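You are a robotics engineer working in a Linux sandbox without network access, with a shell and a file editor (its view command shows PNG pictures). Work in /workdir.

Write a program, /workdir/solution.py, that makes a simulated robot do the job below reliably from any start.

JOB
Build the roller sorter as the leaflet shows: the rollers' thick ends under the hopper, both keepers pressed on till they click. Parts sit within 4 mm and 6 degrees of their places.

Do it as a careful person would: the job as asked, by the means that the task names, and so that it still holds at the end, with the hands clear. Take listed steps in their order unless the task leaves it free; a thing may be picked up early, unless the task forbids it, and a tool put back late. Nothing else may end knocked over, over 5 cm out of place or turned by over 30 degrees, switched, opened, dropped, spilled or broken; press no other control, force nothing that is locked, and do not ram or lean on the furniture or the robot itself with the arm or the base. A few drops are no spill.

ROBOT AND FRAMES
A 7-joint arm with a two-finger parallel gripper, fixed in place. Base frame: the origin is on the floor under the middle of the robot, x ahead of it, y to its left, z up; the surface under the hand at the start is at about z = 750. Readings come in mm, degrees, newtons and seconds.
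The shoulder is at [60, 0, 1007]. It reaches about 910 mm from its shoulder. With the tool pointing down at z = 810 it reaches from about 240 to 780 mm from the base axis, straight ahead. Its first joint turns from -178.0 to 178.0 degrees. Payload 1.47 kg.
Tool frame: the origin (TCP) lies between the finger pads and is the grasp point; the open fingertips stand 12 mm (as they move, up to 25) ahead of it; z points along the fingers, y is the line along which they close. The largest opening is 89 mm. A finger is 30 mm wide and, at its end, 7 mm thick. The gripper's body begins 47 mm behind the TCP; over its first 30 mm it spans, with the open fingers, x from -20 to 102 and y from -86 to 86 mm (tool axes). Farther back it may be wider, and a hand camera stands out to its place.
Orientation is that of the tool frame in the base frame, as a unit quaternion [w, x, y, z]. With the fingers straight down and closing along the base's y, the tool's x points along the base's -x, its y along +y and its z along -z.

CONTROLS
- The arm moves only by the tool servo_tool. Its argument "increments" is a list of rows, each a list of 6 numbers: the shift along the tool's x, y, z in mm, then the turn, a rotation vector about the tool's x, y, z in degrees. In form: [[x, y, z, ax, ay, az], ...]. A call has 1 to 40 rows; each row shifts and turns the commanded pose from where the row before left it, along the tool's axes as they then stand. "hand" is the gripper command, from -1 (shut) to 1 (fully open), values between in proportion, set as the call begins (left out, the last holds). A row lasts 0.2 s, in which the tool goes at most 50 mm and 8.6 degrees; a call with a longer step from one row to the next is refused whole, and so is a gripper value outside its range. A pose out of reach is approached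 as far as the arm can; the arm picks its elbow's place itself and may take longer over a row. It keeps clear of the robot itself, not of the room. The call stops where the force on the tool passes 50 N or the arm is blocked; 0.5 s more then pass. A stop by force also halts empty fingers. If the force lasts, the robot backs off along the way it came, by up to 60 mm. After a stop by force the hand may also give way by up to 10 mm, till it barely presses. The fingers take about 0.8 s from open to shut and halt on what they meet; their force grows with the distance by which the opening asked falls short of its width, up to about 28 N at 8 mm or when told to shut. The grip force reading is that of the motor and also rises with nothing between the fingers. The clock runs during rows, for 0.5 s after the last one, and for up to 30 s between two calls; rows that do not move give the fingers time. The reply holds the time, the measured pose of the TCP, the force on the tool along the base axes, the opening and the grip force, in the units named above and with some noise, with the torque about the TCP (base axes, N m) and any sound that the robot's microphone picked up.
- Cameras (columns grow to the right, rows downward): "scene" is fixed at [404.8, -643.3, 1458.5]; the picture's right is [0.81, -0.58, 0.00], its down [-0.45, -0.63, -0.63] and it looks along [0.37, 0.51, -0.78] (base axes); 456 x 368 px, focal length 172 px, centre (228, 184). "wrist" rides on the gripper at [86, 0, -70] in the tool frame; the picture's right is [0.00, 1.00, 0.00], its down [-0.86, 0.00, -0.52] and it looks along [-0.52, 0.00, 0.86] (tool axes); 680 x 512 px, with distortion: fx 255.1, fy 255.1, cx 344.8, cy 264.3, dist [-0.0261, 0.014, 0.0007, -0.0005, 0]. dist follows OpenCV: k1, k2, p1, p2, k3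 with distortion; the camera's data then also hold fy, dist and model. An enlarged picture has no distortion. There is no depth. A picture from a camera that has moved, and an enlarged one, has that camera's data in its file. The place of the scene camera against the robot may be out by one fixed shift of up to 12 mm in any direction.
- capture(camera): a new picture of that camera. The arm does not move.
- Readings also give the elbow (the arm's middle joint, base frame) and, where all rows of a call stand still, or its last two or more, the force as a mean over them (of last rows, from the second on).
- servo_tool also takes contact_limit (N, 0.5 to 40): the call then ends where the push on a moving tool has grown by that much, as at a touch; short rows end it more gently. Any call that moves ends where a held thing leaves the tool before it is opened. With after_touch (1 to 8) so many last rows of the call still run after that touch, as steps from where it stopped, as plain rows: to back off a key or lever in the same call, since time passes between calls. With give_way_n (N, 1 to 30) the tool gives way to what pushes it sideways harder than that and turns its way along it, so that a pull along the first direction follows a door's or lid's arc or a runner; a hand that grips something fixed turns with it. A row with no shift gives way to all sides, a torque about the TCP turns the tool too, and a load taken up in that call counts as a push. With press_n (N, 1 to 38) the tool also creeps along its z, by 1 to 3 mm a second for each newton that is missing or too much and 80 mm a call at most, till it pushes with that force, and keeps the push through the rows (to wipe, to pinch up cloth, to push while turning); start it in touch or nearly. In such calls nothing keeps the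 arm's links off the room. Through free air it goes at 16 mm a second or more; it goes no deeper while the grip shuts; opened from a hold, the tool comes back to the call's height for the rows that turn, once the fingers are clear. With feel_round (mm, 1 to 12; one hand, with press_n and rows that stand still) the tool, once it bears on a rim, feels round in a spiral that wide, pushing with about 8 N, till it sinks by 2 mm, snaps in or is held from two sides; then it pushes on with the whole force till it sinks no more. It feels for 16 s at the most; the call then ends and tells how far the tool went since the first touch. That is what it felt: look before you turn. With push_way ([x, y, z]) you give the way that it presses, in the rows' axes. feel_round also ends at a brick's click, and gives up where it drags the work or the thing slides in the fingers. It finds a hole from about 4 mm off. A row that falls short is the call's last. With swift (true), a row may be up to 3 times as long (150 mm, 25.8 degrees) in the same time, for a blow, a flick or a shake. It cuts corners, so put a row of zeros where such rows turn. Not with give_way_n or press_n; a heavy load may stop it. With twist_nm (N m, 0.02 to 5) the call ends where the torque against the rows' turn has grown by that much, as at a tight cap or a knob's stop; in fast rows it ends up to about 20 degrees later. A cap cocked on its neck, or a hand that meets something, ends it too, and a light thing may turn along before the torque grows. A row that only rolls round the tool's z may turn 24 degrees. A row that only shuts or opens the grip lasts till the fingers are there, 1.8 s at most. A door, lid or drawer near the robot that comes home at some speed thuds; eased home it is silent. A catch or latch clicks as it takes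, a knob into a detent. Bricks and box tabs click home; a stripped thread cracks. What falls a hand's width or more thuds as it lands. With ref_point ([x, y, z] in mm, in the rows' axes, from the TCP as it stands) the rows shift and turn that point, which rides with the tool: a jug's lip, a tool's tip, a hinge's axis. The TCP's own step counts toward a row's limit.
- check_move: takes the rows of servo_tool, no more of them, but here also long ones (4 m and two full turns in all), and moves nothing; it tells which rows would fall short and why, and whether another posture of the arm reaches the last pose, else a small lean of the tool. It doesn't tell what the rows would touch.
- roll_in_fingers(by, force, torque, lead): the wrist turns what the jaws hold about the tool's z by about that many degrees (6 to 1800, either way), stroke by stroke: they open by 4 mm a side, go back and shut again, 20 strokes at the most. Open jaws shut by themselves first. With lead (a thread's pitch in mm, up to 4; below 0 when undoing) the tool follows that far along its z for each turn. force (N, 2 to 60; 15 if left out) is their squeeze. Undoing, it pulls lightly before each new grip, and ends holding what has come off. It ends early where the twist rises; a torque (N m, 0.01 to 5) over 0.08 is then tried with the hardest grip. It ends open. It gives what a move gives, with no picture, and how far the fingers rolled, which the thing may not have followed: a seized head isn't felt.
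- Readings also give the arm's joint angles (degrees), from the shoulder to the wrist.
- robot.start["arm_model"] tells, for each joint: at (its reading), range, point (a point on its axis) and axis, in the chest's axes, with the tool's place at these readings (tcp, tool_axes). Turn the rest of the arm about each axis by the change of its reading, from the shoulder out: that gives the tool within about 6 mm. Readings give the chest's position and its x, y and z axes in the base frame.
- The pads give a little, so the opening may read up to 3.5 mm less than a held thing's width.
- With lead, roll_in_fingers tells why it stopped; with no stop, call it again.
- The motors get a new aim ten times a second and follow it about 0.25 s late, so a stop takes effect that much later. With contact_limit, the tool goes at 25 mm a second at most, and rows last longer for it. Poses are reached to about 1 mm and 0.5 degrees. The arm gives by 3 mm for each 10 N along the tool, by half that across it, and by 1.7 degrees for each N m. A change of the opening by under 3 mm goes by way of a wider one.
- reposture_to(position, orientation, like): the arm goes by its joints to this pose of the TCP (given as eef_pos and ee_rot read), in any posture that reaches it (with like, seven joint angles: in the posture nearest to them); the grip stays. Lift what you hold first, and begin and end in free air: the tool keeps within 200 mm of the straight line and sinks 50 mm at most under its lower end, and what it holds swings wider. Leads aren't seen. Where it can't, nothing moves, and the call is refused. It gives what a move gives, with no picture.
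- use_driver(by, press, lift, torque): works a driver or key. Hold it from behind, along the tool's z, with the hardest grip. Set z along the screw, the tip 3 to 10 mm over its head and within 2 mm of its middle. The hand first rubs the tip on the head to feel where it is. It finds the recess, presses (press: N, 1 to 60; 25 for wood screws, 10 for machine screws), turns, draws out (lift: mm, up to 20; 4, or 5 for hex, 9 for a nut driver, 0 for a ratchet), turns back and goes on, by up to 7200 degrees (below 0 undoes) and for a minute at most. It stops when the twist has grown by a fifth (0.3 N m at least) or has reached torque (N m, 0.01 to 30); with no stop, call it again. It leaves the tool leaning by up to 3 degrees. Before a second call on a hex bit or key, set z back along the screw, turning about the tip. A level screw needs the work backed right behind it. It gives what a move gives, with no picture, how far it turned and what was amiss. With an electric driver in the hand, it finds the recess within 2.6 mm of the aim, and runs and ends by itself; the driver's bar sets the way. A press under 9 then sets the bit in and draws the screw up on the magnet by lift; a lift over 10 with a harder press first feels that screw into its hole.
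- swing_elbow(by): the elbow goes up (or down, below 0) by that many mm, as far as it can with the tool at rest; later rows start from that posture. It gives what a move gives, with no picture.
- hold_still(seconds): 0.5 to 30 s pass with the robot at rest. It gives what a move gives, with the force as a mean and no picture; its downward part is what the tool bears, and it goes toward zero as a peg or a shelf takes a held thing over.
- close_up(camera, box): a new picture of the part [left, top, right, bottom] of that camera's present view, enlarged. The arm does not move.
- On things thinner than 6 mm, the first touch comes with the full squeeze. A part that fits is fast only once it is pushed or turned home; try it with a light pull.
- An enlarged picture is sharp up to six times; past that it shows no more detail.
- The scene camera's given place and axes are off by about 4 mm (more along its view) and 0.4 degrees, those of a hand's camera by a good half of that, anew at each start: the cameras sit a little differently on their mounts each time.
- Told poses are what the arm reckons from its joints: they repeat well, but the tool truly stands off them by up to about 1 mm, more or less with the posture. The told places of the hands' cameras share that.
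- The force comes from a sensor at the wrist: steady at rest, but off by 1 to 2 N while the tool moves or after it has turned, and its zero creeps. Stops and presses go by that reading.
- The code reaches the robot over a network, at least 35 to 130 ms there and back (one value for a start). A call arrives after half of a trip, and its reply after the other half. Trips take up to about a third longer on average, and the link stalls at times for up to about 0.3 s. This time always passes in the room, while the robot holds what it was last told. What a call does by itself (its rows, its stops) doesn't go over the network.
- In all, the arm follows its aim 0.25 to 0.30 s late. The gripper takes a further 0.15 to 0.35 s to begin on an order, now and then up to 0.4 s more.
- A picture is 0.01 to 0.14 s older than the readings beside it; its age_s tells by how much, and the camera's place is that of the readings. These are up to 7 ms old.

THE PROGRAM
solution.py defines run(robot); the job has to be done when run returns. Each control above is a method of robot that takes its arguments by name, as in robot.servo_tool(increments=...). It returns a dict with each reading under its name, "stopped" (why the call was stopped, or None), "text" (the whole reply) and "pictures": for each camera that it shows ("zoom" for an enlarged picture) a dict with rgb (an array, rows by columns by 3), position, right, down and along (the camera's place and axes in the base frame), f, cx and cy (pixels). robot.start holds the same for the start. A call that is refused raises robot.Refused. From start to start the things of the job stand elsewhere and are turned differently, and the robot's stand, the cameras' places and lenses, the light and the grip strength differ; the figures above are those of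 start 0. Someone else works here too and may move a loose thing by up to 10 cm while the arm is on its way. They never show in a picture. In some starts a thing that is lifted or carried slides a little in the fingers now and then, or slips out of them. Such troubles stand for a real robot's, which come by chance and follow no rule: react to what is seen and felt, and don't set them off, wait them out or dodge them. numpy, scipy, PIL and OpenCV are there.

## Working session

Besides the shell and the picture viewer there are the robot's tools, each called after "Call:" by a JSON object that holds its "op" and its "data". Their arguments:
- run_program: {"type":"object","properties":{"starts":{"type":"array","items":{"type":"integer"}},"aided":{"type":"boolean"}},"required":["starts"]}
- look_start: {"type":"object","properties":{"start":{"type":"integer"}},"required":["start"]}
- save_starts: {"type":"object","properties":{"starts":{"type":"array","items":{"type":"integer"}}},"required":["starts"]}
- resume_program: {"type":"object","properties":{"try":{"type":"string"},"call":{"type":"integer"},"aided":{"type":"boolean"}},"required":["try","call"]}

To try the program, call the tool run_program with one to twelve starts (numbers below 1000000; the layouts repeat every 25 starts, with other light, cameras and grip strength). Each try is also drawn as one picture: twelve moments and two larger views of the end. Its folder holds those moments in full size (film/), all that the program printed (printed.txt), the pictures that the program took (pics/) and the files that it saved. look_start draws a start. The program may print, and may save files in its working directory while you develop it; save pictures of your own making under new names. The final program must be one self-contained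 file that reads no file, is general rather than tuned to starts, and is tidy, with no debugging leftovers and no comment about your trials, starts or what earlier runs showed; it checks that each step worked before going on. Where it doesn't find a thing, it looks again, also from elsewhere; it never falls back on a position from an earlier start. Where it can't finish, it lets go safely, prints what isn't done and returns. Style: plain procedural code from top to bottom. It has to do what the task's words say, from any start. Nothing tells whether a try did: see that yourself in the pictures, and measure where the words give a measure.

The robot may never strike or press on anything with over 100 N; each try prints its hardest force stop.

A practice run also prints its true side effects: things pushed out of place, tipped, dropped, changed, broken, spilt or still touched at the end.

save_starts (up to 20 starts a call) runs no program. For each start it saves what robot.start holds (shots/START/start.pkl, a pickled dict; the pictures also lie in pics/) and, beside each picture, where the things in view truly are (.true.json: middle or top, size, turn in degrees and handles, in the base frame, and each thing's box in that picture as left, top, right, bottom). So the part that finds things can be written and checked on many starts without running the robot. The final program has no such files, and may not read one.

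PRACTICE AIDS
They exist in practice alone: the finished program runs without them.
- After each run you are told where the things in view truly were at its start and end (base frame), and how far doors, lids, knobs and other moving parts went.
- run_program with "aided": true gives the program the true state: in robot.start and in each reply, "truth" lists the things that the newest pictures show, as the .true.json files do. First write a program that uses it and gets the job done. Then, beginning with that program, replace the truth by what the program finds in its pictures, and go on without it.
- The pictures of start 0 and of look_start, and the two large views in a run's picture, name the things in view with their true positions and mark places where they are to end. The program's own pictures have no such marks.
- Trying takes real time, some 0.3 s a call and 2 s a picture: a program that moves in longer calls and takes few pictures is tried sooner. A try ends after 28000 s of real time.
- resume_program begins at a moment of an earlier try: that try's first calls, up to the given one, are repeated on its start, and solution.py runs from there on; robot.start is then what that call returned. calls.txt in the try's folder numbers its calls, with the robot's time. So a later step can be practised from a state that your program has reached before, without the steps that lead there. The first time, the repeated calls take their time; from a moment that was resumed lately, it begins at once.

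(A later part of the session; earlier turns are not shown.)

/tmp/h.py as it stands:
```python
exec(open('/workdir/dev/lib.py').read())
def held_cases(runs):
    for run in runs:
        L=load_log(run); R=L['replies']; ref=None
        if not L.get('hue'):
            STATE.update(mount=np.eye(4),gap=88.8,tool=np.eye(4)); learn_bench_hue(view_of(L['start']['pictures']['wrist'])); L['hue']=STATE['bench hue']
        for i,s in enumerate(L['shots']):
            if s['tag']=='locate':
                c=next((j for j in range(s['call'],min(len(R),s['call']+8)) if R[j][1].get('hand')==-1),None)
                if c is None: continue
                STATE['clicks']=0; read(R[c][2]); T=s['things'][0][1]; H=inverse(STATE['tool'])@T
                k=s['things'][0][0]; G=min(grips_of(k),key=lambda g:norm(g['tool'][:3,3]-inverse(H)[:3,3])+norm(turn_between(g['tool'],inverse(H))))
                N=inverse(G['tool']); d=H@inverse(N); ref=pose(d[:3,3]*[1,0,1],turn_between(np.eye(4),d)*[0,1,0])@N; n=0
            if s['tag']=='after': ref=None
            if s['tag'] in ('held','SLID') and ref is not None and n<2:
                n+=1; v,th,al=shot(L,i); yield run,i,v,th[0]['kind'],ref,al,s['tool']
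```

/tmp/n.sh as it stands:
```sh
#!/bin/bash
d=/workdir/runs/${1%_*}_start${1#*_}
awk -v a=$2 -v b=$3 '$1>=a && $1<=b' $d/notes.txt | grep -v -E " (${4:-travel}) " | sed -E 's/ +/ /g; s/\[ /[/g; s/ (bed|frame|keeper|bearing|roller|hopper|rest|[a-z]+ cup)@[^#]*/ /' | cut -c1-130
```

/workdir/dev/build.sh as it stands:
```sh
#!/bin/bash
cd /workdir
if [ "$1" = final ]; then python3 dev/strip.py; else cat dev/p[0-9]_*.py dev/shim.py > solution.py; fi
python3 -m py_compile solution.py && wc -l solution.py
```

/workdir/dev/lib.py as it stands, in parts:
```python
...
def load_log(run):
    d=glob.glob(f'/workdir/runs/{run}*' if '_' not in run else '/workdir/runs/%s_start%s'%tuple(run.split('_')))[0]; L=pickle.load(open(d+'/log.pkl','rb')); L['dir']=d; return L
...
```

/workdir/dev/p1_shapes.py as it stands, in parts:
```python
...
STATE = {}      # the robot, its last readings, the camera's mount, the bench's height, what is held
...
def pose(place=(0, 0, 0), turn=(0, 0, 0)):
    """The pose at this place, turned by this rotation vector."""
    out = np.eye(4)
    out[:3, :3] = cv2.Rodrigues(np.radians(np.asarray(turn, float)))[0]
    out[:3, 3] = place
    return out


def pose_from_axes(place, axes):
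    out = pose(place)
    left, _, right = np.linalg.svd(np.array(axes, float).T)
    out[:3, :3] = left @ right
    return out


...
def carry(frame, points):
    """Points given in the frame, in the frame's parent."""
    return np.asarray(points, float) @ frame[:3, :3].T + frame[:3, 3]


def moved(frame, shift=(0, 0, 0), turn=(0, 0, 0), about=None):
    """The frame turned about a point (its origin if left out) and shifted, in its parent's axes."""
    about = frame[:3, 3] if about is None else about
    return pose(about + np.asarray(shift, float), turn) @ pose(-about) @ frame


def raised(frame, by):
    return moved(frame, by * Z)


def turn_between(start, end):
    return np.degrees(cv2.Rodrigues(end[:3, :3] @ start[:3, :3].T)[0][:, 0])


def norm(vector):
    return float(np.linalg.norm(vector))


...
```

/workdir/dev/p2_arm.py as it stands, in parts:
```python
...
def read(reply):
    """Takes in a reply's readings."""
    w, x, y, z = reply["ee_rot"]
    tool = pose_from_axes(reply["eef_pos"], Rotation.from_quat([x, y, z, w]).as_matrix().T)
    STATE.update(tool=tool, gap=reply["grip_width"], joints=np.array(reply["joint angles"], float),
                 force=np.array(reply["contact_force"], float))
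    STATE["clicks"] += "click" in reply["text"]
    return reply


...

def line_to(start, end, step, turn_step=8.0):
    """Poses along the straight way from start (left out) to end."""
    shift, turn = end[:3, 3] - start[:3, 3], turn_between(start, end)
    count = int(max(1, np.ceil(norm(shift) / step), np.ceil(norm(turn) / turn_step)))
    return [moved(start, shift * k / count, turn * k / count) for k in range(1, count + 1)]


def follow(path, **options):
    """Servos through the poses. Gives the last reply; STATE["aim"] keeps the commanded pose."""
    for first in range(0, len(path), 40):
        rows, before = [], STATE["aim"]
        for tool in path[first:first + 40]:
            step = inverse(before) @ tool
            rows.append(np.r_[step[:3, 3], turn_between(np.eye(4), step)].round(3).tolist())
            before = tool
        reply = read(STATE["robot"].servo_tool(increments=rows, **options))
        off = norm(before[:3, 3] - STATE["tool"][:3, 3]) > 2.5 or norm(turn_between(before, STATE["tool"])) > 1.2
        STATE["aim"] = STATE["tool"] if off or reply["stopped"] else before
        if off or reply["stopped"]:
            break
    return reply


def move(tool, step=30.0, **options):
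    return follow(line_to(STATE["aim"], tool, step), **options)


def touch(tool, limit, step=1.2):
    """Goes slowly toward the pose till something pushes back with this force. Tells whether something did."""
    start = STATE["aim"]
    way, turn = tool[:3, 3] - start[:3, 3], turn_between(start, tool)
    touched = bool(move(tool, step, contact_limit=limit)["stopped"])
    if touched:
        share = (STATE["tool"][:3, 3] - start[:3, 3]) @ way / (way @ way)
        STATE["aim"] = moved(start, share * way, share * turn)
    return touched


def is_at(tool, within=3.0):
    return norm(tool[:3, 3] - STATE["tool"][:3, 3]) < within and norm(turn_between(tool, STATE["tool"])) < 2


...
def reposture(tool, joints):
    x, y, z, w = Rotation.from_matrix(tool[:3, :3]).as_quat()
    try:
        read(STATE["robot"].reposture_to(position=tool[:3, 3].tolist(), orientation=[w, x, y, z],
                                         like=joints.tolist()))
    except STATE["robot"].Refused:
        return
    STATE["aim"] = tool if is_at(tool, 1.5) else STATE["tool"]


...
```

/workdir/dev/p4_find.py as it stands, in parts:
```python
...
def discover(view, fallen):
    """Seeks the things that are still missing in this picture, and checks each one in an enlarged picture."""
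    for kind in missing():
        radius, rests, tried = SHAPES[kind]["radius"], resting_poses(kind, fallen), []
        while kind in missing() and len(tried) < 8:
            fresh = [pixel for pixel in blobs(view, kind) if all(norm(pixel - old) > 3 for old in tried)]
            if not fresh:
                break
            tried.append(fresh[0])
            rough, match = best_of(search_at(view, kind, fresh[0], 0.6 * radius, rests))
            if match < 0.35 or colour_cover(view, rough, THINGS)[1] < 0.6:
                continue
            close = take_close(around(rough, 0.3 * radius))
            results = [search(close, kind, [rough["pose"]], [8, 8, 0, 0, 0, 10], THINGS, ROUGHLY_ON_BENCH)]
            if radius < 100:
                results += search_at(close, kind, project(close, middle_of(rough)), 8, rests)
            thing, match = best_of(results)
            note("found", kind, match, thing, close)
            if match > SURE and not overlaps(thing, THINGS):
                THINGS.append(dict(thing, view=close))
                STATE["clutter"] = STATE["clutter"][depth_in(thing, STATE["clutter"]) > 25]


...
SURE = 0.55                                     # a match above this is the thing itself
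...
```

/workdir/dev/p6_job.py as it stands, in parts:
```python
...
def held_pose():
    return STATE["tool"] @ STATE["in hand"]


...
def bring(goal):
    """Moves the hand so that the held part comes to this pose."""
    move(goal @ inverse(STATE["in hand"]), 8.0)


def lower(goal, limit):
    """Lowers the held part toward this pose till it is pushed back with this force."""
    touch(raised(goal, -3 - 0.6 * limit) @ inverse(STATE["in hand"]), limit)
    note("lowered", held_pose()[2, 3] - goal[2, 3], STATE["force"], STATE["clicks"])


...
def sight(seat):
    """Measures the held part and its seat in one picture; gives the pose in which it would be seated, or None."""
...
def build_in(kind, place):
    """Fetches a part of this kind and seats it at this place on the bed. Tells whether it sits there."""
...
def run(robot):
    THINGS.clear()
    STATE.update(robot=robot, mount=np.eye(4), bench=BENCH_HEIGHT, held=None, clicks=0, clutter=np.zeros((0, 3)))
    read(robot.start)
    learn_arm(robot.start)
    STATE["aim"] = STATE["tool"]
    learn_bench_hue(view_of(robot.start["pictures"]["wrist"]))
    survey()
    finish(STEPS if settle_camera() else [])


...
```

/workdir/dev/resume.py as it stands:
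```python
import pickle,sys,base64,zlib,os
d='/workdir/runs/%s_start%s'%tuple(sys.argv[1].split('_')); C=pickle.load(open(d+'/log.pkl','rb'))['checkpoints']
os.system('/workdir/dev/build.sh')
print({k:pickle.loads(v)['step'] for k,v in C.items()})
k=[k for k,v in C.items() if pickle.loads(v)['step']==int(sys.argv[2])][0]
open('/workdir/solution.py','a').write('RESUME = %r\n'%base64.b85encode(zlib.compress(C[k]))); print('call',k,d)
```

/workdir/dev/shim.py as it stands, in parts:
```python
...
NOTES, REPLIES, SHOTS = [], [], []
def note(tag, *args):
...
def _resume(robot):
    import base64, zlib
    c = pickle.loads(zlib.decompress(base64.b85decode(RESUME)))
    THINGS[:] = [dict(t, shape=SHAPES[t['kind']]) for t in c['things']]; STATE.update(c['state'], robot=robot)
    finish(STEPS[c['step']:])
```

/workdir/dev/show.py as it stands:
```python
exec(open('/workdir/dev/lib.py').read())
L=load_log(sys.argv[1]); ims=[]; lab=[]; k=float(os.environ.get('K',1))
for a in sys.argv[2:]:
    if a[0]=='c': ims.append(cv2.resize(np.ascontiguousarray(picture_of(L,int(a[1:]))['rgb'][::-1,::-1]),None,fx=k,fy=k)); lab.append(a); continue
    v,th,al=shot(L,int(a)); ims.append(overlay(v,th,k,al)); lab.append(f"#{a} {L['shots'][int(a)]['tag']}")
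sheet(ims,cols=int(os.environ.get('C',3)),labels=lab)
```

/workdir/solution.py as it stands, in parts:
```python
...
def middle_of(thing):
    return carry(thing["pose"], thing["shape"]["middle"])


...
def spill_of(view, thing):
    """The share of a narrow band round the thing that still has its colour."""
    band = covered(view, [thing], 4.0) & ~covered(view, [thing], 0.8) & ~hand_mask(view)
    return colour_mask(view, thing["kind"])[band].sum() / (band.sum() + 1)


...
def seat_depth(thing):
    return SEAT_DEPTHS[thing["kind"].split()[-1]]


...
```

```bash
cd /workdir; export OMP_NUM_THREADS=1; cat > /tmp/a.py <<'E'
exec(open('/workdir/dev/lib.py').read())
STATE['clicks']=0
D=[]
for run in ('009_150','009_153'):
    L=load_log(run); aim=None; seq=[]
    for i,(n,k,r) in enumerate(L['replies']):
        if n not in('servo_tool','reposture_to') or 'refused' in r: continue
        read(r); T=STATE['tool']
        if n=='reposture_to':
            w,x,y,z=k['orientation']; aim=pose_from_axes(k['position'],Rotation.from_quat([x,y,z,w]).as_matrix().T); seq=[]; D.append(seq); m=0
        elif aim is not None:
            a0=aim
            for row in k['increments']: aim=aim@pose(row[:3],row[3:])
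            m=norm(aim[:3,3]-a0[:3,3])
            if r['stopped']: aim=None; continue
        else: continue
        seq.append((i+1,m,T[:3,3]-aim[:3,3],norm(turn_between(aim,T))))
    if run=='009_153':
        for s in D:
            if s and 195<s[0][0]<310: print(' '.join(f'{c}:{m:.0f}{e.round(1)}' for c,m,e,t in s))
first=np.array([s[0][2] for s in D if s]); print('after reposture',first.mean(0),first.std(0))
for j in (1,2,3):
    e=np.array([[s[j-1][2],s[j][2]] for s in D if len(s)>j]); print(j,len(e),e[:,1].mean(0),e[:,1].std(0),[round(np.corrcoef(e[:,0,a],e[:,1,a])[0,1],2) for a in range(3)])
E
python3 /tmp/a.py; grep -E "found bearing" runs/009_start151/notes.txt | cut -c1-100
```

```text
201:0[-0.1 -0.   0.4] 202:8[-0.5  0.5  0.5] 205:20[-0.2  0.5 -0.3] 207:0[-0.2  0.6  0.4]
213:0[-0.2  0.8 -0.1] 215:0[-0.1  0.9 -0.1] 216:2[ 0.1  0.7 -0.2] 217:65[-0.2  0.2  0.7] 218:0[-0.4  0.2  0.5] 219:30[-0.3  0.6  0.4] 220:93[-0.6  0.4 -0.6]
221:0[-0.7  0.7  0.3] 222:8[-0.5  0.9  0.3] 225:20[0.  0.5 0.3] 227:0[-0.2  0.7  0.7]
233:0[0.1 0.6 0.4] 235:0[0.2 0.6 0.1] 236:2[0.2 0.7 0. ] 237:65[0.6 0.8 0.4] 238:0[0.5 0.9 0.6] 239:30[-0.1  0.5  0.5] 240:93[0.1 0.9 0.7]
241:0[-0.7  0.4  0. ] 242:7[-0.1  0.7  0.4] 245:21[-0.4  0.7 -0.3] 247:1[-0.2  0.7  0.6]
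254:0[ 0.1 -1.1 -0.4] 255:43[0.4 0.7 0.2] 257:0[0.3 1.  0.2] 258:1[-0.2  1.2  0.1] 259:66[ 0.5  1.1 -0.2] 260:0[ 0.2  0.9 -0.4] 261:30[-0.   0.2 -0.6] 262:118[ 0.2  0.8 -0.6]
263:0[-0.  -0.8 -0.2] 264:52[ 0.4 -0.5  0.5] 267:20[-0.5  0.1 -0.2] 269:1[ 0.2 -0.4  0.4]
276:0[-0.2 -0.7  0. ] 277:82[-0.3 -0.3  0.1] 279:0[-0.4 -0.2  0.2] 280:2[ 0.3 -0.6  0.6] 281:66[ 0.5  0.4 -0.2] 282:0[ 0.1  0.2 -0.4] 283:30[ 0.4 -0.3  0.2] 284:118[ 0.4 -0.1 -0.3]
285:0[ 0.  -0.  -0.5] 286:51[ 0.1 -0.6  0.5] 289:22[ 0.1 -0.6 -0.4] 291:0[-0.3 -0.6  0.2]
297:0[ 0.3 -0.5  0. ] 298:24[ 0.1 -0.6 -0.1] 300:0[-0.3 -0.5 -0.2] 301:2[ 0.2 -0.3  0. ] 302:65[ 0.3 -0.   0.1] 303:0[ 0.2 -0.   0.6] 304:30[-0.2  0.3  0.6] 305:139[ 0.2 -0.6  0.7]
306:0[0.7 0.6 0.2] 307:42[-0.5 -0.3 -0.3] 310:20[-0.5 -0.3  0.4] 312:0[-0.1  0.6 -0. ]
196:0[-0.1  0.3  0.8] 197:98[ 0.3 -0.1 -0.1] 199:0[ 0.3 -0.3  0.1] 200:0[0.2 0.6 0. ] 201:65[0.4 0.2 0.9] 202:0[0.6 0.4 1.3] 203:30[-0.2  0.7  1.2] 204:93[-0.5  0.1  1.1]
205:0[ 0.8 -0.1  0.6] 206:7[0.1 0.4 0.3] 209:20[ 0.2 -0.2  0.2] 211:0[-0.3 -0.1 -0.1]
235:0[ 0.6 -0.4 -0. ] 237:0[0.1 0.4 0.2] 238:1[ 0.8 -0.3  0.2] 239:65[0.4 0.5 0.9] 240:0[0.4 0.5 1.1] 241:30[0.4 0.1 1. ] 242:127[0.5 0.3 0.5]
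243:0[-0.3  0.2 -0. ] 244:106[-0.1  0.1 -0.7] 246:41[-0.6 -0.5 -0.1]
250:0[ 0.3 -0.2  0. ] 252:0[ 0.1 -0.1 -0.1] 253:0[-0.2 -0.2 -0.1] 254:65[ 0.1 -0.5  0.4] 255:0[ 0.2 -0.6  0.4] 256:30[-0.  -0.3  0.5] 257:93[-0.3  0.1  0.4]
258:0[ 0.  -0.5 -0. ] 259:7[-0.7 -0.2  0.7] 262:21[-0.3 -0.2  0. ] 264:0[-0.2 -0.2  0.7]
271:0[ 0.9 -0.9 -0.1] 272:98[-0.1  0.1 -0.3] 274:0[ 0.   0.  -0.3] 275:1[ 0.2 -0.2 -0.2] 276:65[0.2 0.4 0.5] 277:0[0.2 0.4 0.5] 278:30[-0.7 -0.2  0.1] 279:133[-0.4 -0.1  0.4]
280:0[ 0.5  1.5 -0.5] 281:47[ 0.4  0.7 -0.3] 284:21[ 0.1 -0.1  0.4] 286:1[ 0.4 -0.3  0.6]
after reposture [0.09 0.04 0.04] [0.41 0.69 0.38]
1 68 [ 0.04 -0.07  0.15] [0.32 0.47 0.34] [np.float64(0.3), np.float64(0.25), np.float64(0.19)]
2 65 [-0.01 -0.01  0.08] [0.3  0.46 0.35] [np.float64(0.38), np.float64(0.66), np.float64(0.38)]
3 59 [ 0.12 -0.02  0.31] [0.31 0.51 0.37] [np.float64(0.42), np.float64(0.64), np.float64(0.31)]
8 found bearing 0.97 bearing@[590.3 323.6 759.1]y131.3 #5
9 found bearing 0.99 bearing@[554.  385.7 760.1]y171.1 #6
10 found bearing 0.31 bearing@[ 633.5 -205.3  759.5]y166.3 #7
11 found bearing 0.33 bearing@[ 613.7 -259.3  760.3]y74.6 #8
16 found bearing 0.71 bearing@[590.1 486.3 759.7]y93.1 #11
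17 found bearing 0.99 bearing@[705.5 111.3 758.7]y160.3 #12
247 found bearing 0.99 bearing@[766.  326.8 758.8]y150.2 #115
```

```bash
cd /workdir; export OMP_NUM_THREADS=1; K=0.62 C=3 python3 dev/show.py 009_151 11 114 c15; grep -h " found " runs/009*/notes.txt | awk '{k=$3; m=$4; if ($4=="cup") {m=$5}; printf "%s:%s ", k, m}'; echo; grep -h " locate " runs/009*/notes.txt | awk '{printf "%s:%s ", substr($4,1,3), $3}'; /tmp/n.sh 009_151 425 450
```

```text
bed:0.76 roller:0.94 green:1.00 yellow:0.99 keeper:0.96 keeper:0.35 frame:0.94 frame:0.99 bearing:0.98 bearing:0.98 bearing:0.39 bearing:0.98 bearing:0.98 keeper:0.88 hopper:0.99 roller:0.92 red:1.00 rest:0.81 bed:0.85 green:1.00 keeper:0.85 frame:0.93 frame:0.99 bearing:0.97 bearing:0.99 bearing:0.31 bearing:0.33 hopper:0.99 keeper:0.90 bearing:0.71 bearing:0.99 roller:0.99 yellow:0.98 roller:0.95 rest:0.78 red:0.99 reposture_to:it bearing:0.99 keeper:0.91 keeper:0.88 bed:0.92 roller:0.92 yellow:0.99 keeper:0.86 keeper:0.31 frame:0.98 frame:0.99 bearing:0.97 bearing:0.38 bearing:0.99 bearing:0.39 bearing:0.39 hopper:1.00 bearing:0.96 keeper:0.96 bearing:0.97 roller:0.90 red:1.00 rest:0.86 green:1.00 
red:0.76 gre:0.96 yel:0.94 fra:0.96 fra:0.96 bea:0.95 bea:0.99 bea:0.99 bea:0.97 rol:0.98 rol:0.98 kee:0.93 kee:0.81 hop:0.95 red:0.98 gre:0.95 yel:0.93 fra:0.98 fra:0.98 bea:0.99 bea:0.99 bea:1.00 bea:0.00 bea:0.97 rol:0.96 rol:0.97 rol:0.89 rol:0.98 rol:0.97 rol:0.97 rol:0.88 kee:0.92 kee:0.00 kee:0.92 kee:0.90 kee:0.37 kee:0.92 kee:0.00 kee:0.92 red:0.95 gre:0.93 yel:0.94 fra:0.97 fra:1.00 bea:0.98 bea:0.99 bea:0.94 bea:0.99 bea:0.99 rol:0.96 rol:0.98 kee:0.88 kee:0.98 kee:0.97 hop:0.94 426 sorter 0.79 #169
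427 held 0.84 [-0.1 -0.26 0.03] [-0.03 -0.05 0.04] #170
427 seat 0.88 #171
427 off [0.2 -1.18 35.62] [-0.22 -0.15 0.37]
429 held 0.76 [0.16 -0.1 0.24] [-0.03 -0.06 0.04] #172
429 seat 0.83 #173
429 off [0.12 -0.02 15.02] [-0.22 -0.01 -0.33]
431 lowered -0.78 [-0.2 0.1 0.3] 0
432 lowered -5.49 [-4.3 0.8 23.8] 0
438 pressed 4.71 [0.3 0.1 -0.1] 0
440 after 0.76 [-2.84 -1.4 4.85] [0.5 -1.55 -0.47] #174
440 NOT SEATED 
444 down [-0.32 0.57 -1.01] [-0.4 0. 0.1]
445 shut 0.00 84 [-1.5 -2.8 9.8]
446 MISSED 
447 plan keeper 84 1.68 0.22 True [667.45 -78.25 866.63]
449 locate 0.00 #175
449 LOST 
450 seek keeper [667.85 -78.07 750.81]
```

View /tmp/m.png

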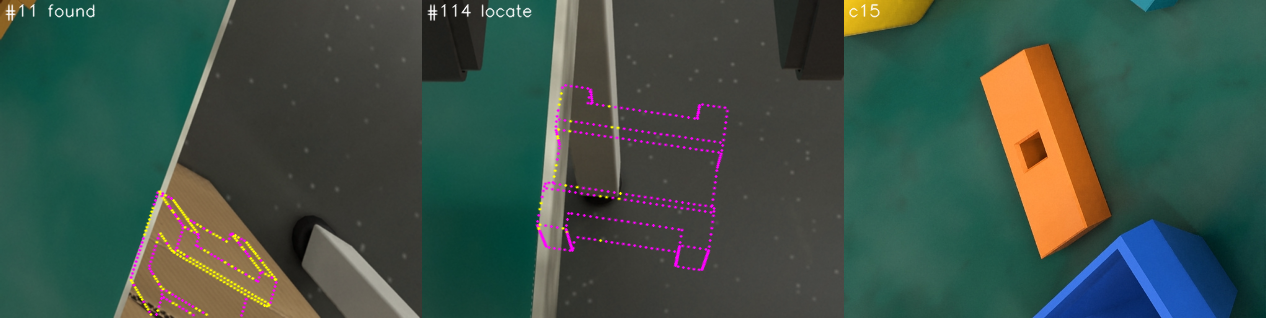

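```bash
cd /workdir; export OMP_NUM_THREADS=1; python3 - <<'E'
def sub(f,a,b):
    s=open(f).read(); assert s.count(a)==1,(f,a,s.count(a)); open(f,'w').write(s.replace(a,b))
f='dev/p2_arm.py'
sub(f,'''    STATE["clicks"] += "click" in reply["text"]
''','''    heard = str(reply.get("heard"))
    STATE["catches"] += heard.count("snap") + heard.count("click") - heard.count("pop")
    if reply.get("heard"): note("HEARD", heard)  # dev
''')
sub(f,'''    """Takes in a reply's readings."""''','''    """Takes in a reply's readings, and counts the catches that were heard to take and not to let go again."""''')
sub(f,'''        off = norm(before[:3, 3] - STATE["tool"][:3, 3]) > 2.5 or norm(turn_between(before, STATE["tool"])) > 1.2
        STATE["aim"] = STATE["tool"] if off or reply["stopped"] else before
        if off or reply["stopped"]:
            break
''','''        if reply["stopped"] or not is_at(before, 4.0):
            STATE["aim"] = STATE["tool"]
            break
        STATE["aim"] = before if options else between(before, STATE["tool"], 0.4)
''')
sub(f,'''def line_to(start, end, step, turn_step=8.0):
    """Poses along the straight way from start (left out) to end."""
    shift, turn = end[:3, 3] - start[:3, 3], turn_between(start, end)
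    count = int(max(1, np.ceil(norm(shift) / step), np.ceil(norm(turn) / turn_step)))
    return [moved(start, shift * k / count, turn * k / count) for k in range(1, count + 1)]
''','''def line_to(start, end, step):
    """Poses along the straight way from start (left out) to end."""
    count = int(np.ceil(max(1, norm(end[:3, 3] - start[:3, 3]) / step, norm(turn_between(start, end)) / 8)))
    return [between(start, end, k / count) for k in range(1, count + 1)]
''')
sub(f,'''    way, turn = tool[:3, 3] - start[:3, 3], turn_between(start, tool)
''','''    way = tool[:3, 3] - start[:3, 3]
''')
sub(f,'''        share = (STATE["tool"][:3, 3] - start[:3, 3]) @ way / (way @ way)
        STATE["aim"] = moved(start, share * way, share * turn)
''','''        STATE["aim"] = between(start, tool, (STATE["tool"][:3, 3] - start[:3, 3]) @ way / (way @ way))
''')
sub(f,'''tool if is_at(tool, 1.5) else''','''tool if is_at(tool, 4.0) else''')
sub('dev/p1_shapes.py','''def norm(vector):''','''def between(start, end, share):
    return moved(start, share * (end[:3, 3] - start[:3, 3]), share * turn_between(start, end))


def norm(vector):''')
sub('dev/p4_find.py','''            if match > SURE and not overlaps''','''            if match - 0.7 * spill_of(close, thing) > SURE and not overlaps''')
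sub('dev/p4_find.py','''note("found", kind, match, thing, close)''','''note("found", kind, match, spill_of(close, thing), thing, close)''')
s=open('dev/p6_job.py').read().replace('STATE["clicks"]','STATE["catches"]').replace('clicks=0','catches=0'); open('dev/p6_job.py','w').write(s)
s=open('dev/shim.py').read().replace("STATE.update(c['state'], robot=robot)","STATE.update({'catches': 0} | c['state'], robot=robot)"); open('dev/shim.py','w').write(s)
E
sed -i "s/STATE\['clicks'\]=0/STATE['catches']=0/" /tmp/h.py
cat > /tmp/exp.py <<'E'
def set_in(seat):
    thing = STATE["held"]; above = seat_depth(thing) + 4; goal = sight(seat); bring(raised(goal, above)); goal = sight(seat)
    h = lambda: round(held_pose()[2, 3] - goal[2, 3], 1)
    off = lambda: ((middle_of(dict(thing, pose=held_pose())) - carry(goal, thing['shape']['middle'])) @ goal[:3, :3]).round(1)
    for nudge in [(0.7, 0, 0), (-0.7, 0, 0), (0, 1.2, 0), (0, -1.2, 0), (1.4, 0, 0), (-1.4, 0, 0), (-1.2, -1.2, 0), (2.2, -1, 0)]:
        g = goal @ pose(nudge); bring(raised(g, above)); lower(g, 8.0); h0 = off(); t0 = REPLIES[-1][2]['time']
        if h() > 2.5:
            r = follow([STATE['aim']] * 3, press_n=10, feel_round=3, push_way=(-STATE['aim'][2, :3]).round(4).tolist())
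            print(nudge, h0, '->', off(), STATE['force'], round(r['time'] - t0), r.get('the tool went since the first touch'), (r['stopped'] or '')[17:60], r.get('heard'))
            STATE['aim'] = STATE['tool']; touch(raised(STATE['aim'], -5), 2.0)
        else: print(nudge, h0, 'in', REPLIES[-1][2].get('heard'))
        move(raised(STATE['aim'], above - h()), 2.0); STATE['aim'] = STATE['tool']
        goal = sight(seat)
    return _set_in(seat)
def finish(steps): build_in(*steps[0])
E
python3 dev/resume.py 009_153 6; (echo "_set_in = set_in"; cat /tmp/exp.py) >> solution.py
```

```text
1683 solution.py
{42: 0, 62: 1, 84: 2, 104: 3, 126: 4, 172: 5, 194: 6, 234: 7, 269: 8, 309: 9, 330: 10, 351: 11, 414: 12, 439: 13}
call 194 /workdir/runs/009_start153
```

Call:
{"op": "resume_program", "data": {"try": "009_start153", "call": 194}}

```text
start 153: the program ran to its end; ended at 476 s after 71 calls; force stops 0; side effects: none; picture: runs/011_start153/film.png
truly, at the start (base frame, mm): sorter bed middle [563.0, 2.0, 817.0], turned -86.0 degrees; red catch cup middle [726.0, -421.0, 771.0], turned -115.0 degrees; green catch cup middle [378.0, -388.0, 771.0], turned 8.0 degrees; yellow catch cup middle [620.0, -368.0, 771.0], turned 108.0 degrees; end frame middle [534.0, 232.0, 796.0], turned -88.0 degrees; bronze bearing middle [463.0, 418.0, 760.0], turned -163.0 degrees; bronze bearing middle [385.0, 261.0, 760.0], turned 54.0 degrees; end frame middle [402.0, 152.0, 796.0], turned -70.0 degrees; bronze bearing middle [777.0, 387.0, 760.0], turned 178.0 degrees; bronze bearing middle [678.0, 256.0, 760.0], turned -111.0 degrees; stepped roller middle [591.0, -210.0, 773.0], turned 100.0 degrees; stepped roller middle [601.0, -271.0, 773.0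], turned 100.0 degrees; blue hopper middle [741.0, 148.0, 772.0], turned -69.0 degrees; orange keeper middle [422.0, 338.0, 756.0], turned -112.0 degrees; orange keeper middle [755.0, 273.0, 756.0], turned 121.0 degrees; roller rest middle [602.0, -239.0, 763.0], turned 10.0 degrees
truly, at the end (base frame, mm): sorter bed middle [563.0, 2.0, 817.0], turned -86.0 degrees; red catch cup middle [559.0, 66.0, 779.0], turned -86.0 degrees; green catch cup middle [563.0, 3.0, 779.0], turned -86.0 degrees; yellow catch cup middle [567.0, -60.0, 779.0], turned 94.0 degrees; end frame middle [555.0, 114.0, 805.0], turned -86.0 degrees; bronze bearing middle [463.0, 418.0, 760.0], turned -163.0 degrees; bronze bearing middle [535.0, 113.0, 830.0], turned 95.0 degrees; end frame middle [570.0, -109.0, 805.0], turned -86.0 degrees; bronze bearing middle [777.0, 387.0, 760.0], turned 178.0 degrees; bronze bearing middle [574.0, 116.0, 830.0], turned -86.0 degrees; stepped roller middle [591.0, -210.0, 773.0], turned 100.0 degrees; stepped roller middle [601.0, -271.0, 773.0], turned 100.0 degrees; blue hopper middle [741.0, 148.0, 772.0], turned -69.0 degrees; orange keeper middle [422.0, 338.0, 756.0], turned -112.0 degrees; orange keeper middle [755.0, 273.0, 756.0], turned 121.0 degrees; roller rest middle [602.0, -239.0, 763.0], turned 10.0 degrees
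(0.7, 0, 0) [ 0.9 -1.  19.5] -> [-4.   6.6 19.2] [ 2.  -1.5  7.2] 11 [-7.0, -5.7, 0.1]  None
(-0.7, 0, 0) [-0.6 -0.3 18.4] -> [ 0.5  1.7 -1. ] [2.5 1.2 4.7] 19 [-1.8, 1.2, 0.0]  None
(0, 1.2, 0) [-0.1  0.7 -1.4] in None
(0, -1.2, 0) [-0.2 -1.9 18.3] -> [-1.3 -1.1 18.2] [-3.4 -1.   7.4] 17 [-0.6, -1.5, -0.1]  None
(1.4, 0, 0) [ 1.7 -0.4 18.7] -> [ 2.1  3.8 13.1] [ 3.3 -1.   0.4] 17 [-4.3, 0.2, -5.6]  None
(-1.4, 0, 0) [-0.8 -0.7 18.8] -> [ 0.9 -0.2 18.9] [ 0.  -0.7  8.6] 17 [-0.4, 2.0, 0.0]  None
(-1.2, -1.2, 0) [-1.2 -1.9 19.7] -> [-3.7 -2.1 19.3] [2.2 1.9 5.4] 17 [0.0, -2.6, -0.1]  None
(2.2, -1, 0) [ 2.3 -1.8 20.1] -> [-0.4  0.1  0.3] [-0.2  0.5  0.6] 8 [-1.8, -3.0, -19.8]  it sank and bears again, or is held from t None
calls 71 cpu 5 59 STOPPED servo_tool stopped
```

```bash
cd /workdir; python3 dev/resume.py 009_153 12; (echo "_set_in = set_in"; cat /tmp/exp.py) >> solution.py
```

```text
1683 solution.py
{42: 0, 62: 1, 84: 2, 104: 3, 126: 4, 172: 5, 194: 6, 234: 7, 269: 8, 309: 9, 330: 10, 351: 11, 414: 12, 439: 13}
call 414 /workdir/runs/009_start153
```

Call:
{"op": "resume_program", "data": {"try": "009_start153", "call": 414}}

```text
start 153: the program ran to its end; ended at 1007 s after 208 calls; force stops 1, the hardest at 52 N; side effects: none; picture: runs/012_start153/film.png
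truly, at the start (base frame, mm): sorter bed middle [563.0, 2.0, 817.0], turned -86.0 degrees; red catch cup middle [726.0, -421.0, 771.0], turned -115.0 degrees; green catch cup middle [378.0, -388.0, 771.0], turned 8.0 degrees; yellow catch cup middle [620.0, -368.0, 771.0], turned 108.0 degrees; end frame middle [534.0, 232.0, 796.0], turned -88.0 degrees; bronze bearing middle [463.0, 418.0, 760.0], turned -163.0 degrees; bronze bearing middle [385.0, 261.0, 760.0], turned 54.0 degrees; end frame middle [402.0, 152.0, 796.0], turned -70.0 degrees; bronze bearing middle [777.0, 387.0, 760.0], turned 178.0 degrees; bronze bearing middle [678.0, 256.0, 760.0], turned -111.0 degrees; stepped roller middle [591.0, -210.0, 773.0], turned 100.0 degrees; stepped roller middle [601.0, -271.0, 773.0], turned 100.0 degrees; blue hopper middle [741.0, 148.0, 772.0], turned -69.0 degrees; orange keeper middle [422.0, 338.0, 756.0], turned -112.0 degrees; orange keeper middle [755.0, 273.0, 756.0], turned 121.0 degrees; roller rest middle [602.0, -239.0, 763.0], turned 10.0 degrees
truly, at the end (base frame, mm): sorter bed middle [563.0, 2.0, 817.0], turned -86.0 degrees; green catch cup middle [563.0, 3.0, 779.0], turned -86.0 degrees; yellow catch cup middle [567.0, -60.0, 779.0], turned 94.0 degrees; end frame middle [556.0, 114.0, 804.0], turned -86.0 degrees; bronze bearing middle [551.0, -111.0, 830.0], turned 94.0 degrees; end frame middle [571.0, -110.0, 805.0], turned -86.0 degrees; bronze bearing middle [591.0, -109.0, 830.0], turned 94.0 degrees; stepped roller middle [582.0, 10.0, 833.0], turned 4.0 degrees; stepped roller middle [543.0, 8.0, 833.0], turned 4.0 degrees; blue hopper middle [741.0, 148.0, 772.0], turned -69.0 degrees; orange keeper middle [571.0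, -110.0, 846.0], turned 94.0 degrees; orange keeper middle [556.0, 115.0, 846.0], turned 94.0 degrees; roller rest middle [602.0, -239.0, 763.0], turned 10.0 degrees; leaflet middle [916.0, 16.0, 883.0], turned -90.0 degrees
[-0.4  0.2  0.1] [-0.4  1.2  0.2] 2 [-0.5, 0.6, -0.8]  it sank and bears again, or is held from t snap
(-1.4, 0, 0) [-0.6  0.1  0.7] in snap
(-1.2, -1.2, 0) [-0.6  0.1  0.4] in snap
(2.2, -1, 0) [ 2.4 -0.3 11.2] -> [-0.7  0.3  0.4] [-0.1 -0.2  1.2] 5 [-0.2, 3.2, -10.7]  it sank and bears again, or is held from t snap
(0.7, 0, 0) [-0.8  1.1  8. ] -> [-1.7  0.4 -0.8] [0.8 0.8 1. ] 3 [-0.5, 1.0, -9.0]  it sank and bears again, or is held from t snap
(-0.7, 0, 0) [-1.6  0.5  6.6] -> [-1.9  0.  -1.1] [0.4 1.  0.5] 2 [-0.4, 0.2, -0.8]  it sank and bears again, or is held from t snap
(0, 1.2, 0) [-0.7  1.9  8.1] -> [-1.8  0.8 -1. ] [0.4 0.2 1.3] 6 [-1.3, 0.8, -9.0]  it sank and bears again, or is held from t snap
(0, -1.2, 0) [-1.4  0.4 -1.1] in snap
(1.4, 0, 0) [1.7 0.9 9.9] -> [-2.4  0.6 -1.3] [ 0.6 -0.6  0.7] 6 [-0.3, 4.0, -10.8]  it sank and bears again, or is held from t snap
(-1.4, 0, 0) [-1.7  0.3 -1.1] in snap
(-1.2, -1.2, 0) [-1.7  0.6 -1.2] in snap
(2.2, -1, 0) [ 2.2 -0.6  9.9] -> [-1.8  0.3 -1.1] [-0.3  0.   0.9] 5 [0.5, 3.9, -10.8]  it sank and bears again, or is held from t snap
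(0.7, 0, 0) [-1.4  1.2  7.7] -> [-2.1  0.6 -1.2] [1.1 0.4 0.7] 4 [-0.5, 1.4, -9.1]  it sank and bears again, or is held from t snap
(-0.7, 0, 0) [-2.1  0.5 -1.5] in snap
(0, 1.2, 0) [-0.9  1.9  7.9] -> [-2.   0.5 -1.7] [1.  0.8 0.7] 6 [-1.6, 1.0, -9.4]  it sank and bears again, or is held from t snap
(0, -1.2, 0) [-1.9  0.3 -1.5] in snap
(1.4, 0, 0) [1.1 1.1 9.2] -> [-2.8  0.2 -1.4] [ 0.8 -0.6 -0.2] 6 [-1.0, 3.5, -10.8]  it sank and bears again, or is held from t snap
(-1.4, 0, 0) [-1.8  0.7  6.8] -> [-2.4  0.1 -1.6] [0.6 0.9 0.6] 3 [-0.6, 0.5, -8.4]  it sank and bears again, or is held from t snap
(-1.2, -1.2, 0) [-1.8  0.2 -1.6] in snap
(2.2, -1, 0) [1.9 0.3 9.2] -> [-2.2  0.5 -1.6] [ 0.7 -0.4  0.4] 6 [0.0, 3.8, -10.8]  it sank and bears again, or is held from t snap
calls 208 cpu 32 16 HEARD snap|17 HEARD pop|20 HEARD snap|21 HEARD pop|25 STOPPED servo_tool stopped|25 HEARD snap|27 HEARD pop|30 HEARD snap|31 HEARD pop|35 STOPPED servo_tool stopped|35 HEARD snap|37 HEARD pop|40 HEARD snap|41 HEARD pop|44 HEARD snap|45 HEARD pop|49 STOPPED servo_tool stopped|49 HEARD snap|51 HEARD pop|57 HEARD snap|59 HEARD pop|63 HEARD snap|66 NOT SEATED keeper|72 HEARD pop|81 STOPPED servo_tool stopped|81 HEARD snap|83 HEARD pop|87 STOPPED servo_tool stopped|87 HEARD snap|89 HEARD pop|93 STOPPED servo_tool stopped|93 HEARD snap|95 HEARD pop|98 HEARD snap|99 HEARD pop|103 STOPPED servo_too
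```

```bash
cd /workdir; /tmp/n.sh 012_153 52 76 "travel|seat|HEARD"; grep -n "limit" runs/012_start153/notes.txt | cut -c1-200; tail -12 runs/012_start153/notes.txt | cut -c1-150
```

```text
52 held 0.71 [0.11 0.39 0.26] [-0.02 0.01 0.02] #20
52 off [-0.74 0.25 15.18] [0.25 0.03 0.29]
53 held 0.74 [0.06 0.06 0.2 ] [-0.02 0.01 0.02] #22
53 off [-0.62 0.14 14.98] [0.21 0.08 0.3 ]
55 held 0.68 [-0.23 -0.11 -0.11] [-0. -0.07 0.01] #24
55 off [-0.89 0.16 14.71] [0.26 0.11 0.3 ]
57 lowered 0.02 [0.2 0.5 0.2] 1
58 lowered -8.59 [-9.8 2.8 25.6] 1
64 pressed 9.36 [-2.7 0.4 3.9] 1
66 after 0.89 [-1.54 -1.12 -2.14] [2.71 -0.47 -0.49] #26
66 NOT SEATED 
70 down [0.01 -0.28 -0.34] [-0.3 -0.1 -0.1]
71 shut 84.00 84 [-0.7 0.2 2.3]
72 lifted 84.00 [-0.1 0.2 -0.1]
75 sorter 0.78 #27
76 held 0.67 [-0.31 -0.2 -0.29] [-0.11 0.14 0.11] #28
76 off [-0.56 1.21 37.31] [-0.47 0.39 0.08]
195 seat 0.97 frame@[ 569.1 -110.   804.7]y93.5 #79
195 off [-1.89  0.07 14.61] [ 0.43 -0.25 -0.29]
197 held 0.80 [ 0.1  -0.02  0.09] [ 0.03  0.04 -0.04] keeper@[ 569.7 -110.8  861.6]y-86.4 #80
197 seat 0.97 frame@[ 569.  -109.9  804.4]y93.4 #81
197 off [ 0.74  0.47 15.79] [-0.1  -0.15  0.17]
199 HEARD snap
199 lowered -1.11 [0.6 1.7 0.8] 1
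200 lowered -8.71 [-10.8   3.2  25.8] 1
201 HEARD pop
205 HEARD snap
206 pressed 9.50 [-3.1  0.7  4.2] 1
208 after 0.93 [0.51 0.52 0.77] [ 1.34 -0.13  0.03] keeper@[ 569.8 -110.3  846.5]y-86.4 #82
```

```bash
cd /workdir; sed -n '/^# -* setting in/,$p' dev/p6_job.py
```

```text
# ---------------------------------------------------------------- setting in

def built():
    """The bed with all that is built in."""
    return of_kind("bed") + [thing for thing in THINGS if "seat" in thing]


def see_sorter(view, frame):
    """Fits the bed, with what is built on it, starting from this pose; gives the match."""
    group = built()
    for thing in group:
        thing["pose"] = frame @ thing.get("seat", np.eye(4))
    match = fit(view, group, others(*group), (5, 5, 1, 0.1, 0.1, 2), 4.0)
    note("sorter", match, group, view)
    return match


def find_sorter():
    """Measures the sorter from here, or else finds it anew from higher up. Tells whether it was seen."""
    before = bed_pose()
    if STATE["held"]:
        STATE["held"]["pose"] = held_pose()
    if see_sorter(take(), before) > SURE:
        return True
    for turn in (0, 90, -90):
        if look_down_at(before[:3, 3], 260, turn):
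            blockers = others(*built())
            if STATE["held"]:
                STATE["held"]["pose"] = held_pose()
            view = take()
            for shift in sorted(grid(span(100, 50), span(100, 50), [0]), key=norm):
                found, _ = search(view, "bed", [moved(before, shift)], [30, 30, 0, 0, 0, 40], blockers, ON_BENCH)
                if see_sorter(view, found["pose"]) > SURE + 0.1:
                    return True
    for thing in built():
        thing["pose"] = before @ thing.get("seat", np.eye(4))
    return False


def sight(seat):
    """Measures the held part and its seat in one picture; gives the pose in which it would be seated, or None."""
    thing, group = STATE["held"], built()
    thing["pose"] = held_pose()
    view = take_close(np.vstack([around(thing, 15), around(new_thing(thing["kind"], bed_pose() @ seat), 25)]))
    if thing["kind"] in ("bearing", "keeper"):
        group = [one for one in group[1:] if one["kind"] in ("frame", "bearing") and one["seat"][0, 3] == seat[0, 3]]
    seen = see_held(view)
    match = fit(view, group, others(*group), (2, 2, 0.5, 0.15, 0.15, 1), 1.5)
    note("seat", match, group, view)
    goal = group[0]["pose"] @ inverse(group[0].get("seat", np.eye(4))) @ seat
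    note("off", (middle_of(thing) - carry(goal, thing["shape"]["middle"])) @ goal[:3, :3], turn_between(goal, thing["pose"]))
    return goal if seen and match > 0.4 and still_held() else None


def sits_at(thing, goal):
    return (norm(middle_of(thing) - carry(goal, thing["shape"]["middle"])) < 2.5
            and norm(turn_between(goal, thing["pose"])) < 3.5)


def set_in(seat):
    """Aligns the held part over its seat by sight and lowers it in by feel. Tells whether it went home.

    Where it lands on a rim, it is lifted and tried again a little to one side.
    """
    thing = STATE["held"]
    above, goal = seat_depth(thing) + 4, sight(seat)
    if goal is None or not np.isfinite(rate(seat_station(thing, seat), present_grip())):
        return False
    for nudge in NUDGES:
        bring(raised(goal, above))
        goal = sight(seat)
        if goal is None:
            break
        bring(raised(goal @ pose(nudge), above))
        lower(goal @ pose(nudge), 15.0)
        if thing["kind"] == "keeper" and held_pose()[2, 3] - goal[2, 3] < 7:
            lower(goal @ pose(nudge), 35.0)
            return still_held()
        goal = sight(seat)
        if goal is not None and sits_at(thing, goal):
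            return True
        note("STUCK", thing)
        move(raised(STATE["aim"], (bed_pose() @ seat)[2, 3] + above - held_pose()[2, 3]), 4.0)
        if goal is None:
            break
    if still_held():
        move(raised(STATE["aim"], 20), 8.0)
    return False


def inspect(thing, seat):
    """Looks at a part that was let go in its seat, and notes where it lies. Tells whether it was seen."""
    goal, view = bed_pose() @ seat, take_close(around(thing, 25))
    seen, match = measure(view, thing["kind"], thing["pose"], (0.5, 0.5, 0.3, 0.3, 0.3, 0.5),
                          [(4, 4, 4, 6, 6, 4), (10, 10, 10, 20, 20, 10)], pose(middle_of(thing)))
    note("after", match, (middle_of(seen) - carry(goal, thing["shape"]["middle"])) @ goal[:3, :3], turn_between(goal, seen["pose"]), seen, view)
    if match > SURE:
        thing["pose"] = seen["pose"]
    return match > SURE


def press_home(thing, grip):
    """Presses on a keeper's middle with the shut fingertips."""
    set_gap(0)
    tool = thing["pose"] @ grip["tool"]
    tool = moved(tool, carry(thing["pose"], 12 * Z) - carry(tool, fingertip(0) * Z))
    move(raised(tool, 20))
    move(raised(tool, 5), 8.0)
    touch(raised(tool, -30), 40.0)
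    note("pressed", STATE["tool"][2, 3] - tool[2, 3], STATE["force"], STATE["catches"])
    move(raised(tool, 45), 10.0)


def seat_part(seat):
    """Carries the held part to its seat, sets it in and checks it. Tells whether it sits there."""
    thing, clicks = STATE["held"], STATE["catches"]
    for _ in range(3):
        goal = bed_pose() @ seat
        if not carry_over(goal, seat_depth(thing) + 25) or not find_sorter():
            return False
        if not is_at(raised(bed_pose() @ seat, seat_depth(thing) + 25) @ inverse(STATE["in hand"]), 10):
            continue
        if not set_in(seat):
            return False
        grip = present_grip()
        let_go()
        if thing["kind"] == "keeper" and STATE["catches"] == clicks:
            press_home(thing, grip)
        if not inspect(thing, seat) and not (look_down_at(middle_of(thing), 230, 0) and inspect(thing, seat)):
            lost(thing, middle_of(thing))
            return False
        if sits_at(thing, bed_pose() @ seat):
            thing["seat"] = seat
            return True
        note("NOT SEATED", thing)
        tool = thing["pose"] @ grip["tool"]
        if not travel(raised(tool, 50), tool) or not pick_up(thing, grip):
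            return False
    return False


def build_in(kind, place):
    """Fetches a part of this kind and seats it at this place on the bed. Tells whether it sits there."""
    seats, banned = [pose(place, turn * Z) for turn in ((0,) if kind in ("roller", "hopper") else (0, 180))], set()
    for _ in range(14):
        goal, is_seat = fetch(kind, seats, banned) or (None, False)
        if is_seat and seat_part(min(seats, key=lambda seat: norm(turn_between(bed_pose() @ seat, goal)))):
            return True
        if goal is not None and not is_seat:
            set_down(goal)
        free_hand()
    return False


def run(robot):
    THINGS.clear()
    STATE.update(robot=robot, mount=np.eye(4), bench=BENCH_HEIGHT, held=None, catches=0, clutter=np.zeros((0, 3)))
    read(robot.start)
    learn_arm(robot.start)
    STATE["aim"] = STATE["tool"]
    learn_bench_hue(view_of(robot.start["pictures"]["wrist"]))
    survey()
    finish(STEPS if settle_camera() else [])


def finish(steps):
    left = list(steps)
    while left and build_in(*left[0]):
        left.pop(0)
    print("Not done: " + ", ".join(kind for kind, _ in left) if left else "The sorter is built.")
    look_down_at(bed_pose()[:3, 3], 300, 0)
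    see_sorter(take(), bed_pose())


OUTLOOKS = [(0, 400, 10), (30, 420, 15), (33, 640, 31), (0, 620, 31), (-36, 640, 31), (-30, 420, 15)]
NUDGES = [(0, 0, 0), (0, 0, 0), (0.8, 0, 0), (-0.8, 0, 0), (0, 1.5, 0), (0, -1.5, 0), (1.6, 0, 0), (-1.6, 0, 0)]
STEPS = ([(colour + " cup", (x, 0, 8)) for colour, x in [("red", -63), ("green", 0), ("yellow", 63)]]
         + [("frame", (x, 0, 8)) for x in (-112, 112)]
         + [("bearing", (x, y, 70)) for x in (-112, 112) for y in (20, -20)]
         + [("roller", (0, y, 83)) for y in (20, -20)]
         + [("keeper", (x, 0, 90)) for x in (-112, 112)] + [("hopper", (-68, 0, 103))])
```

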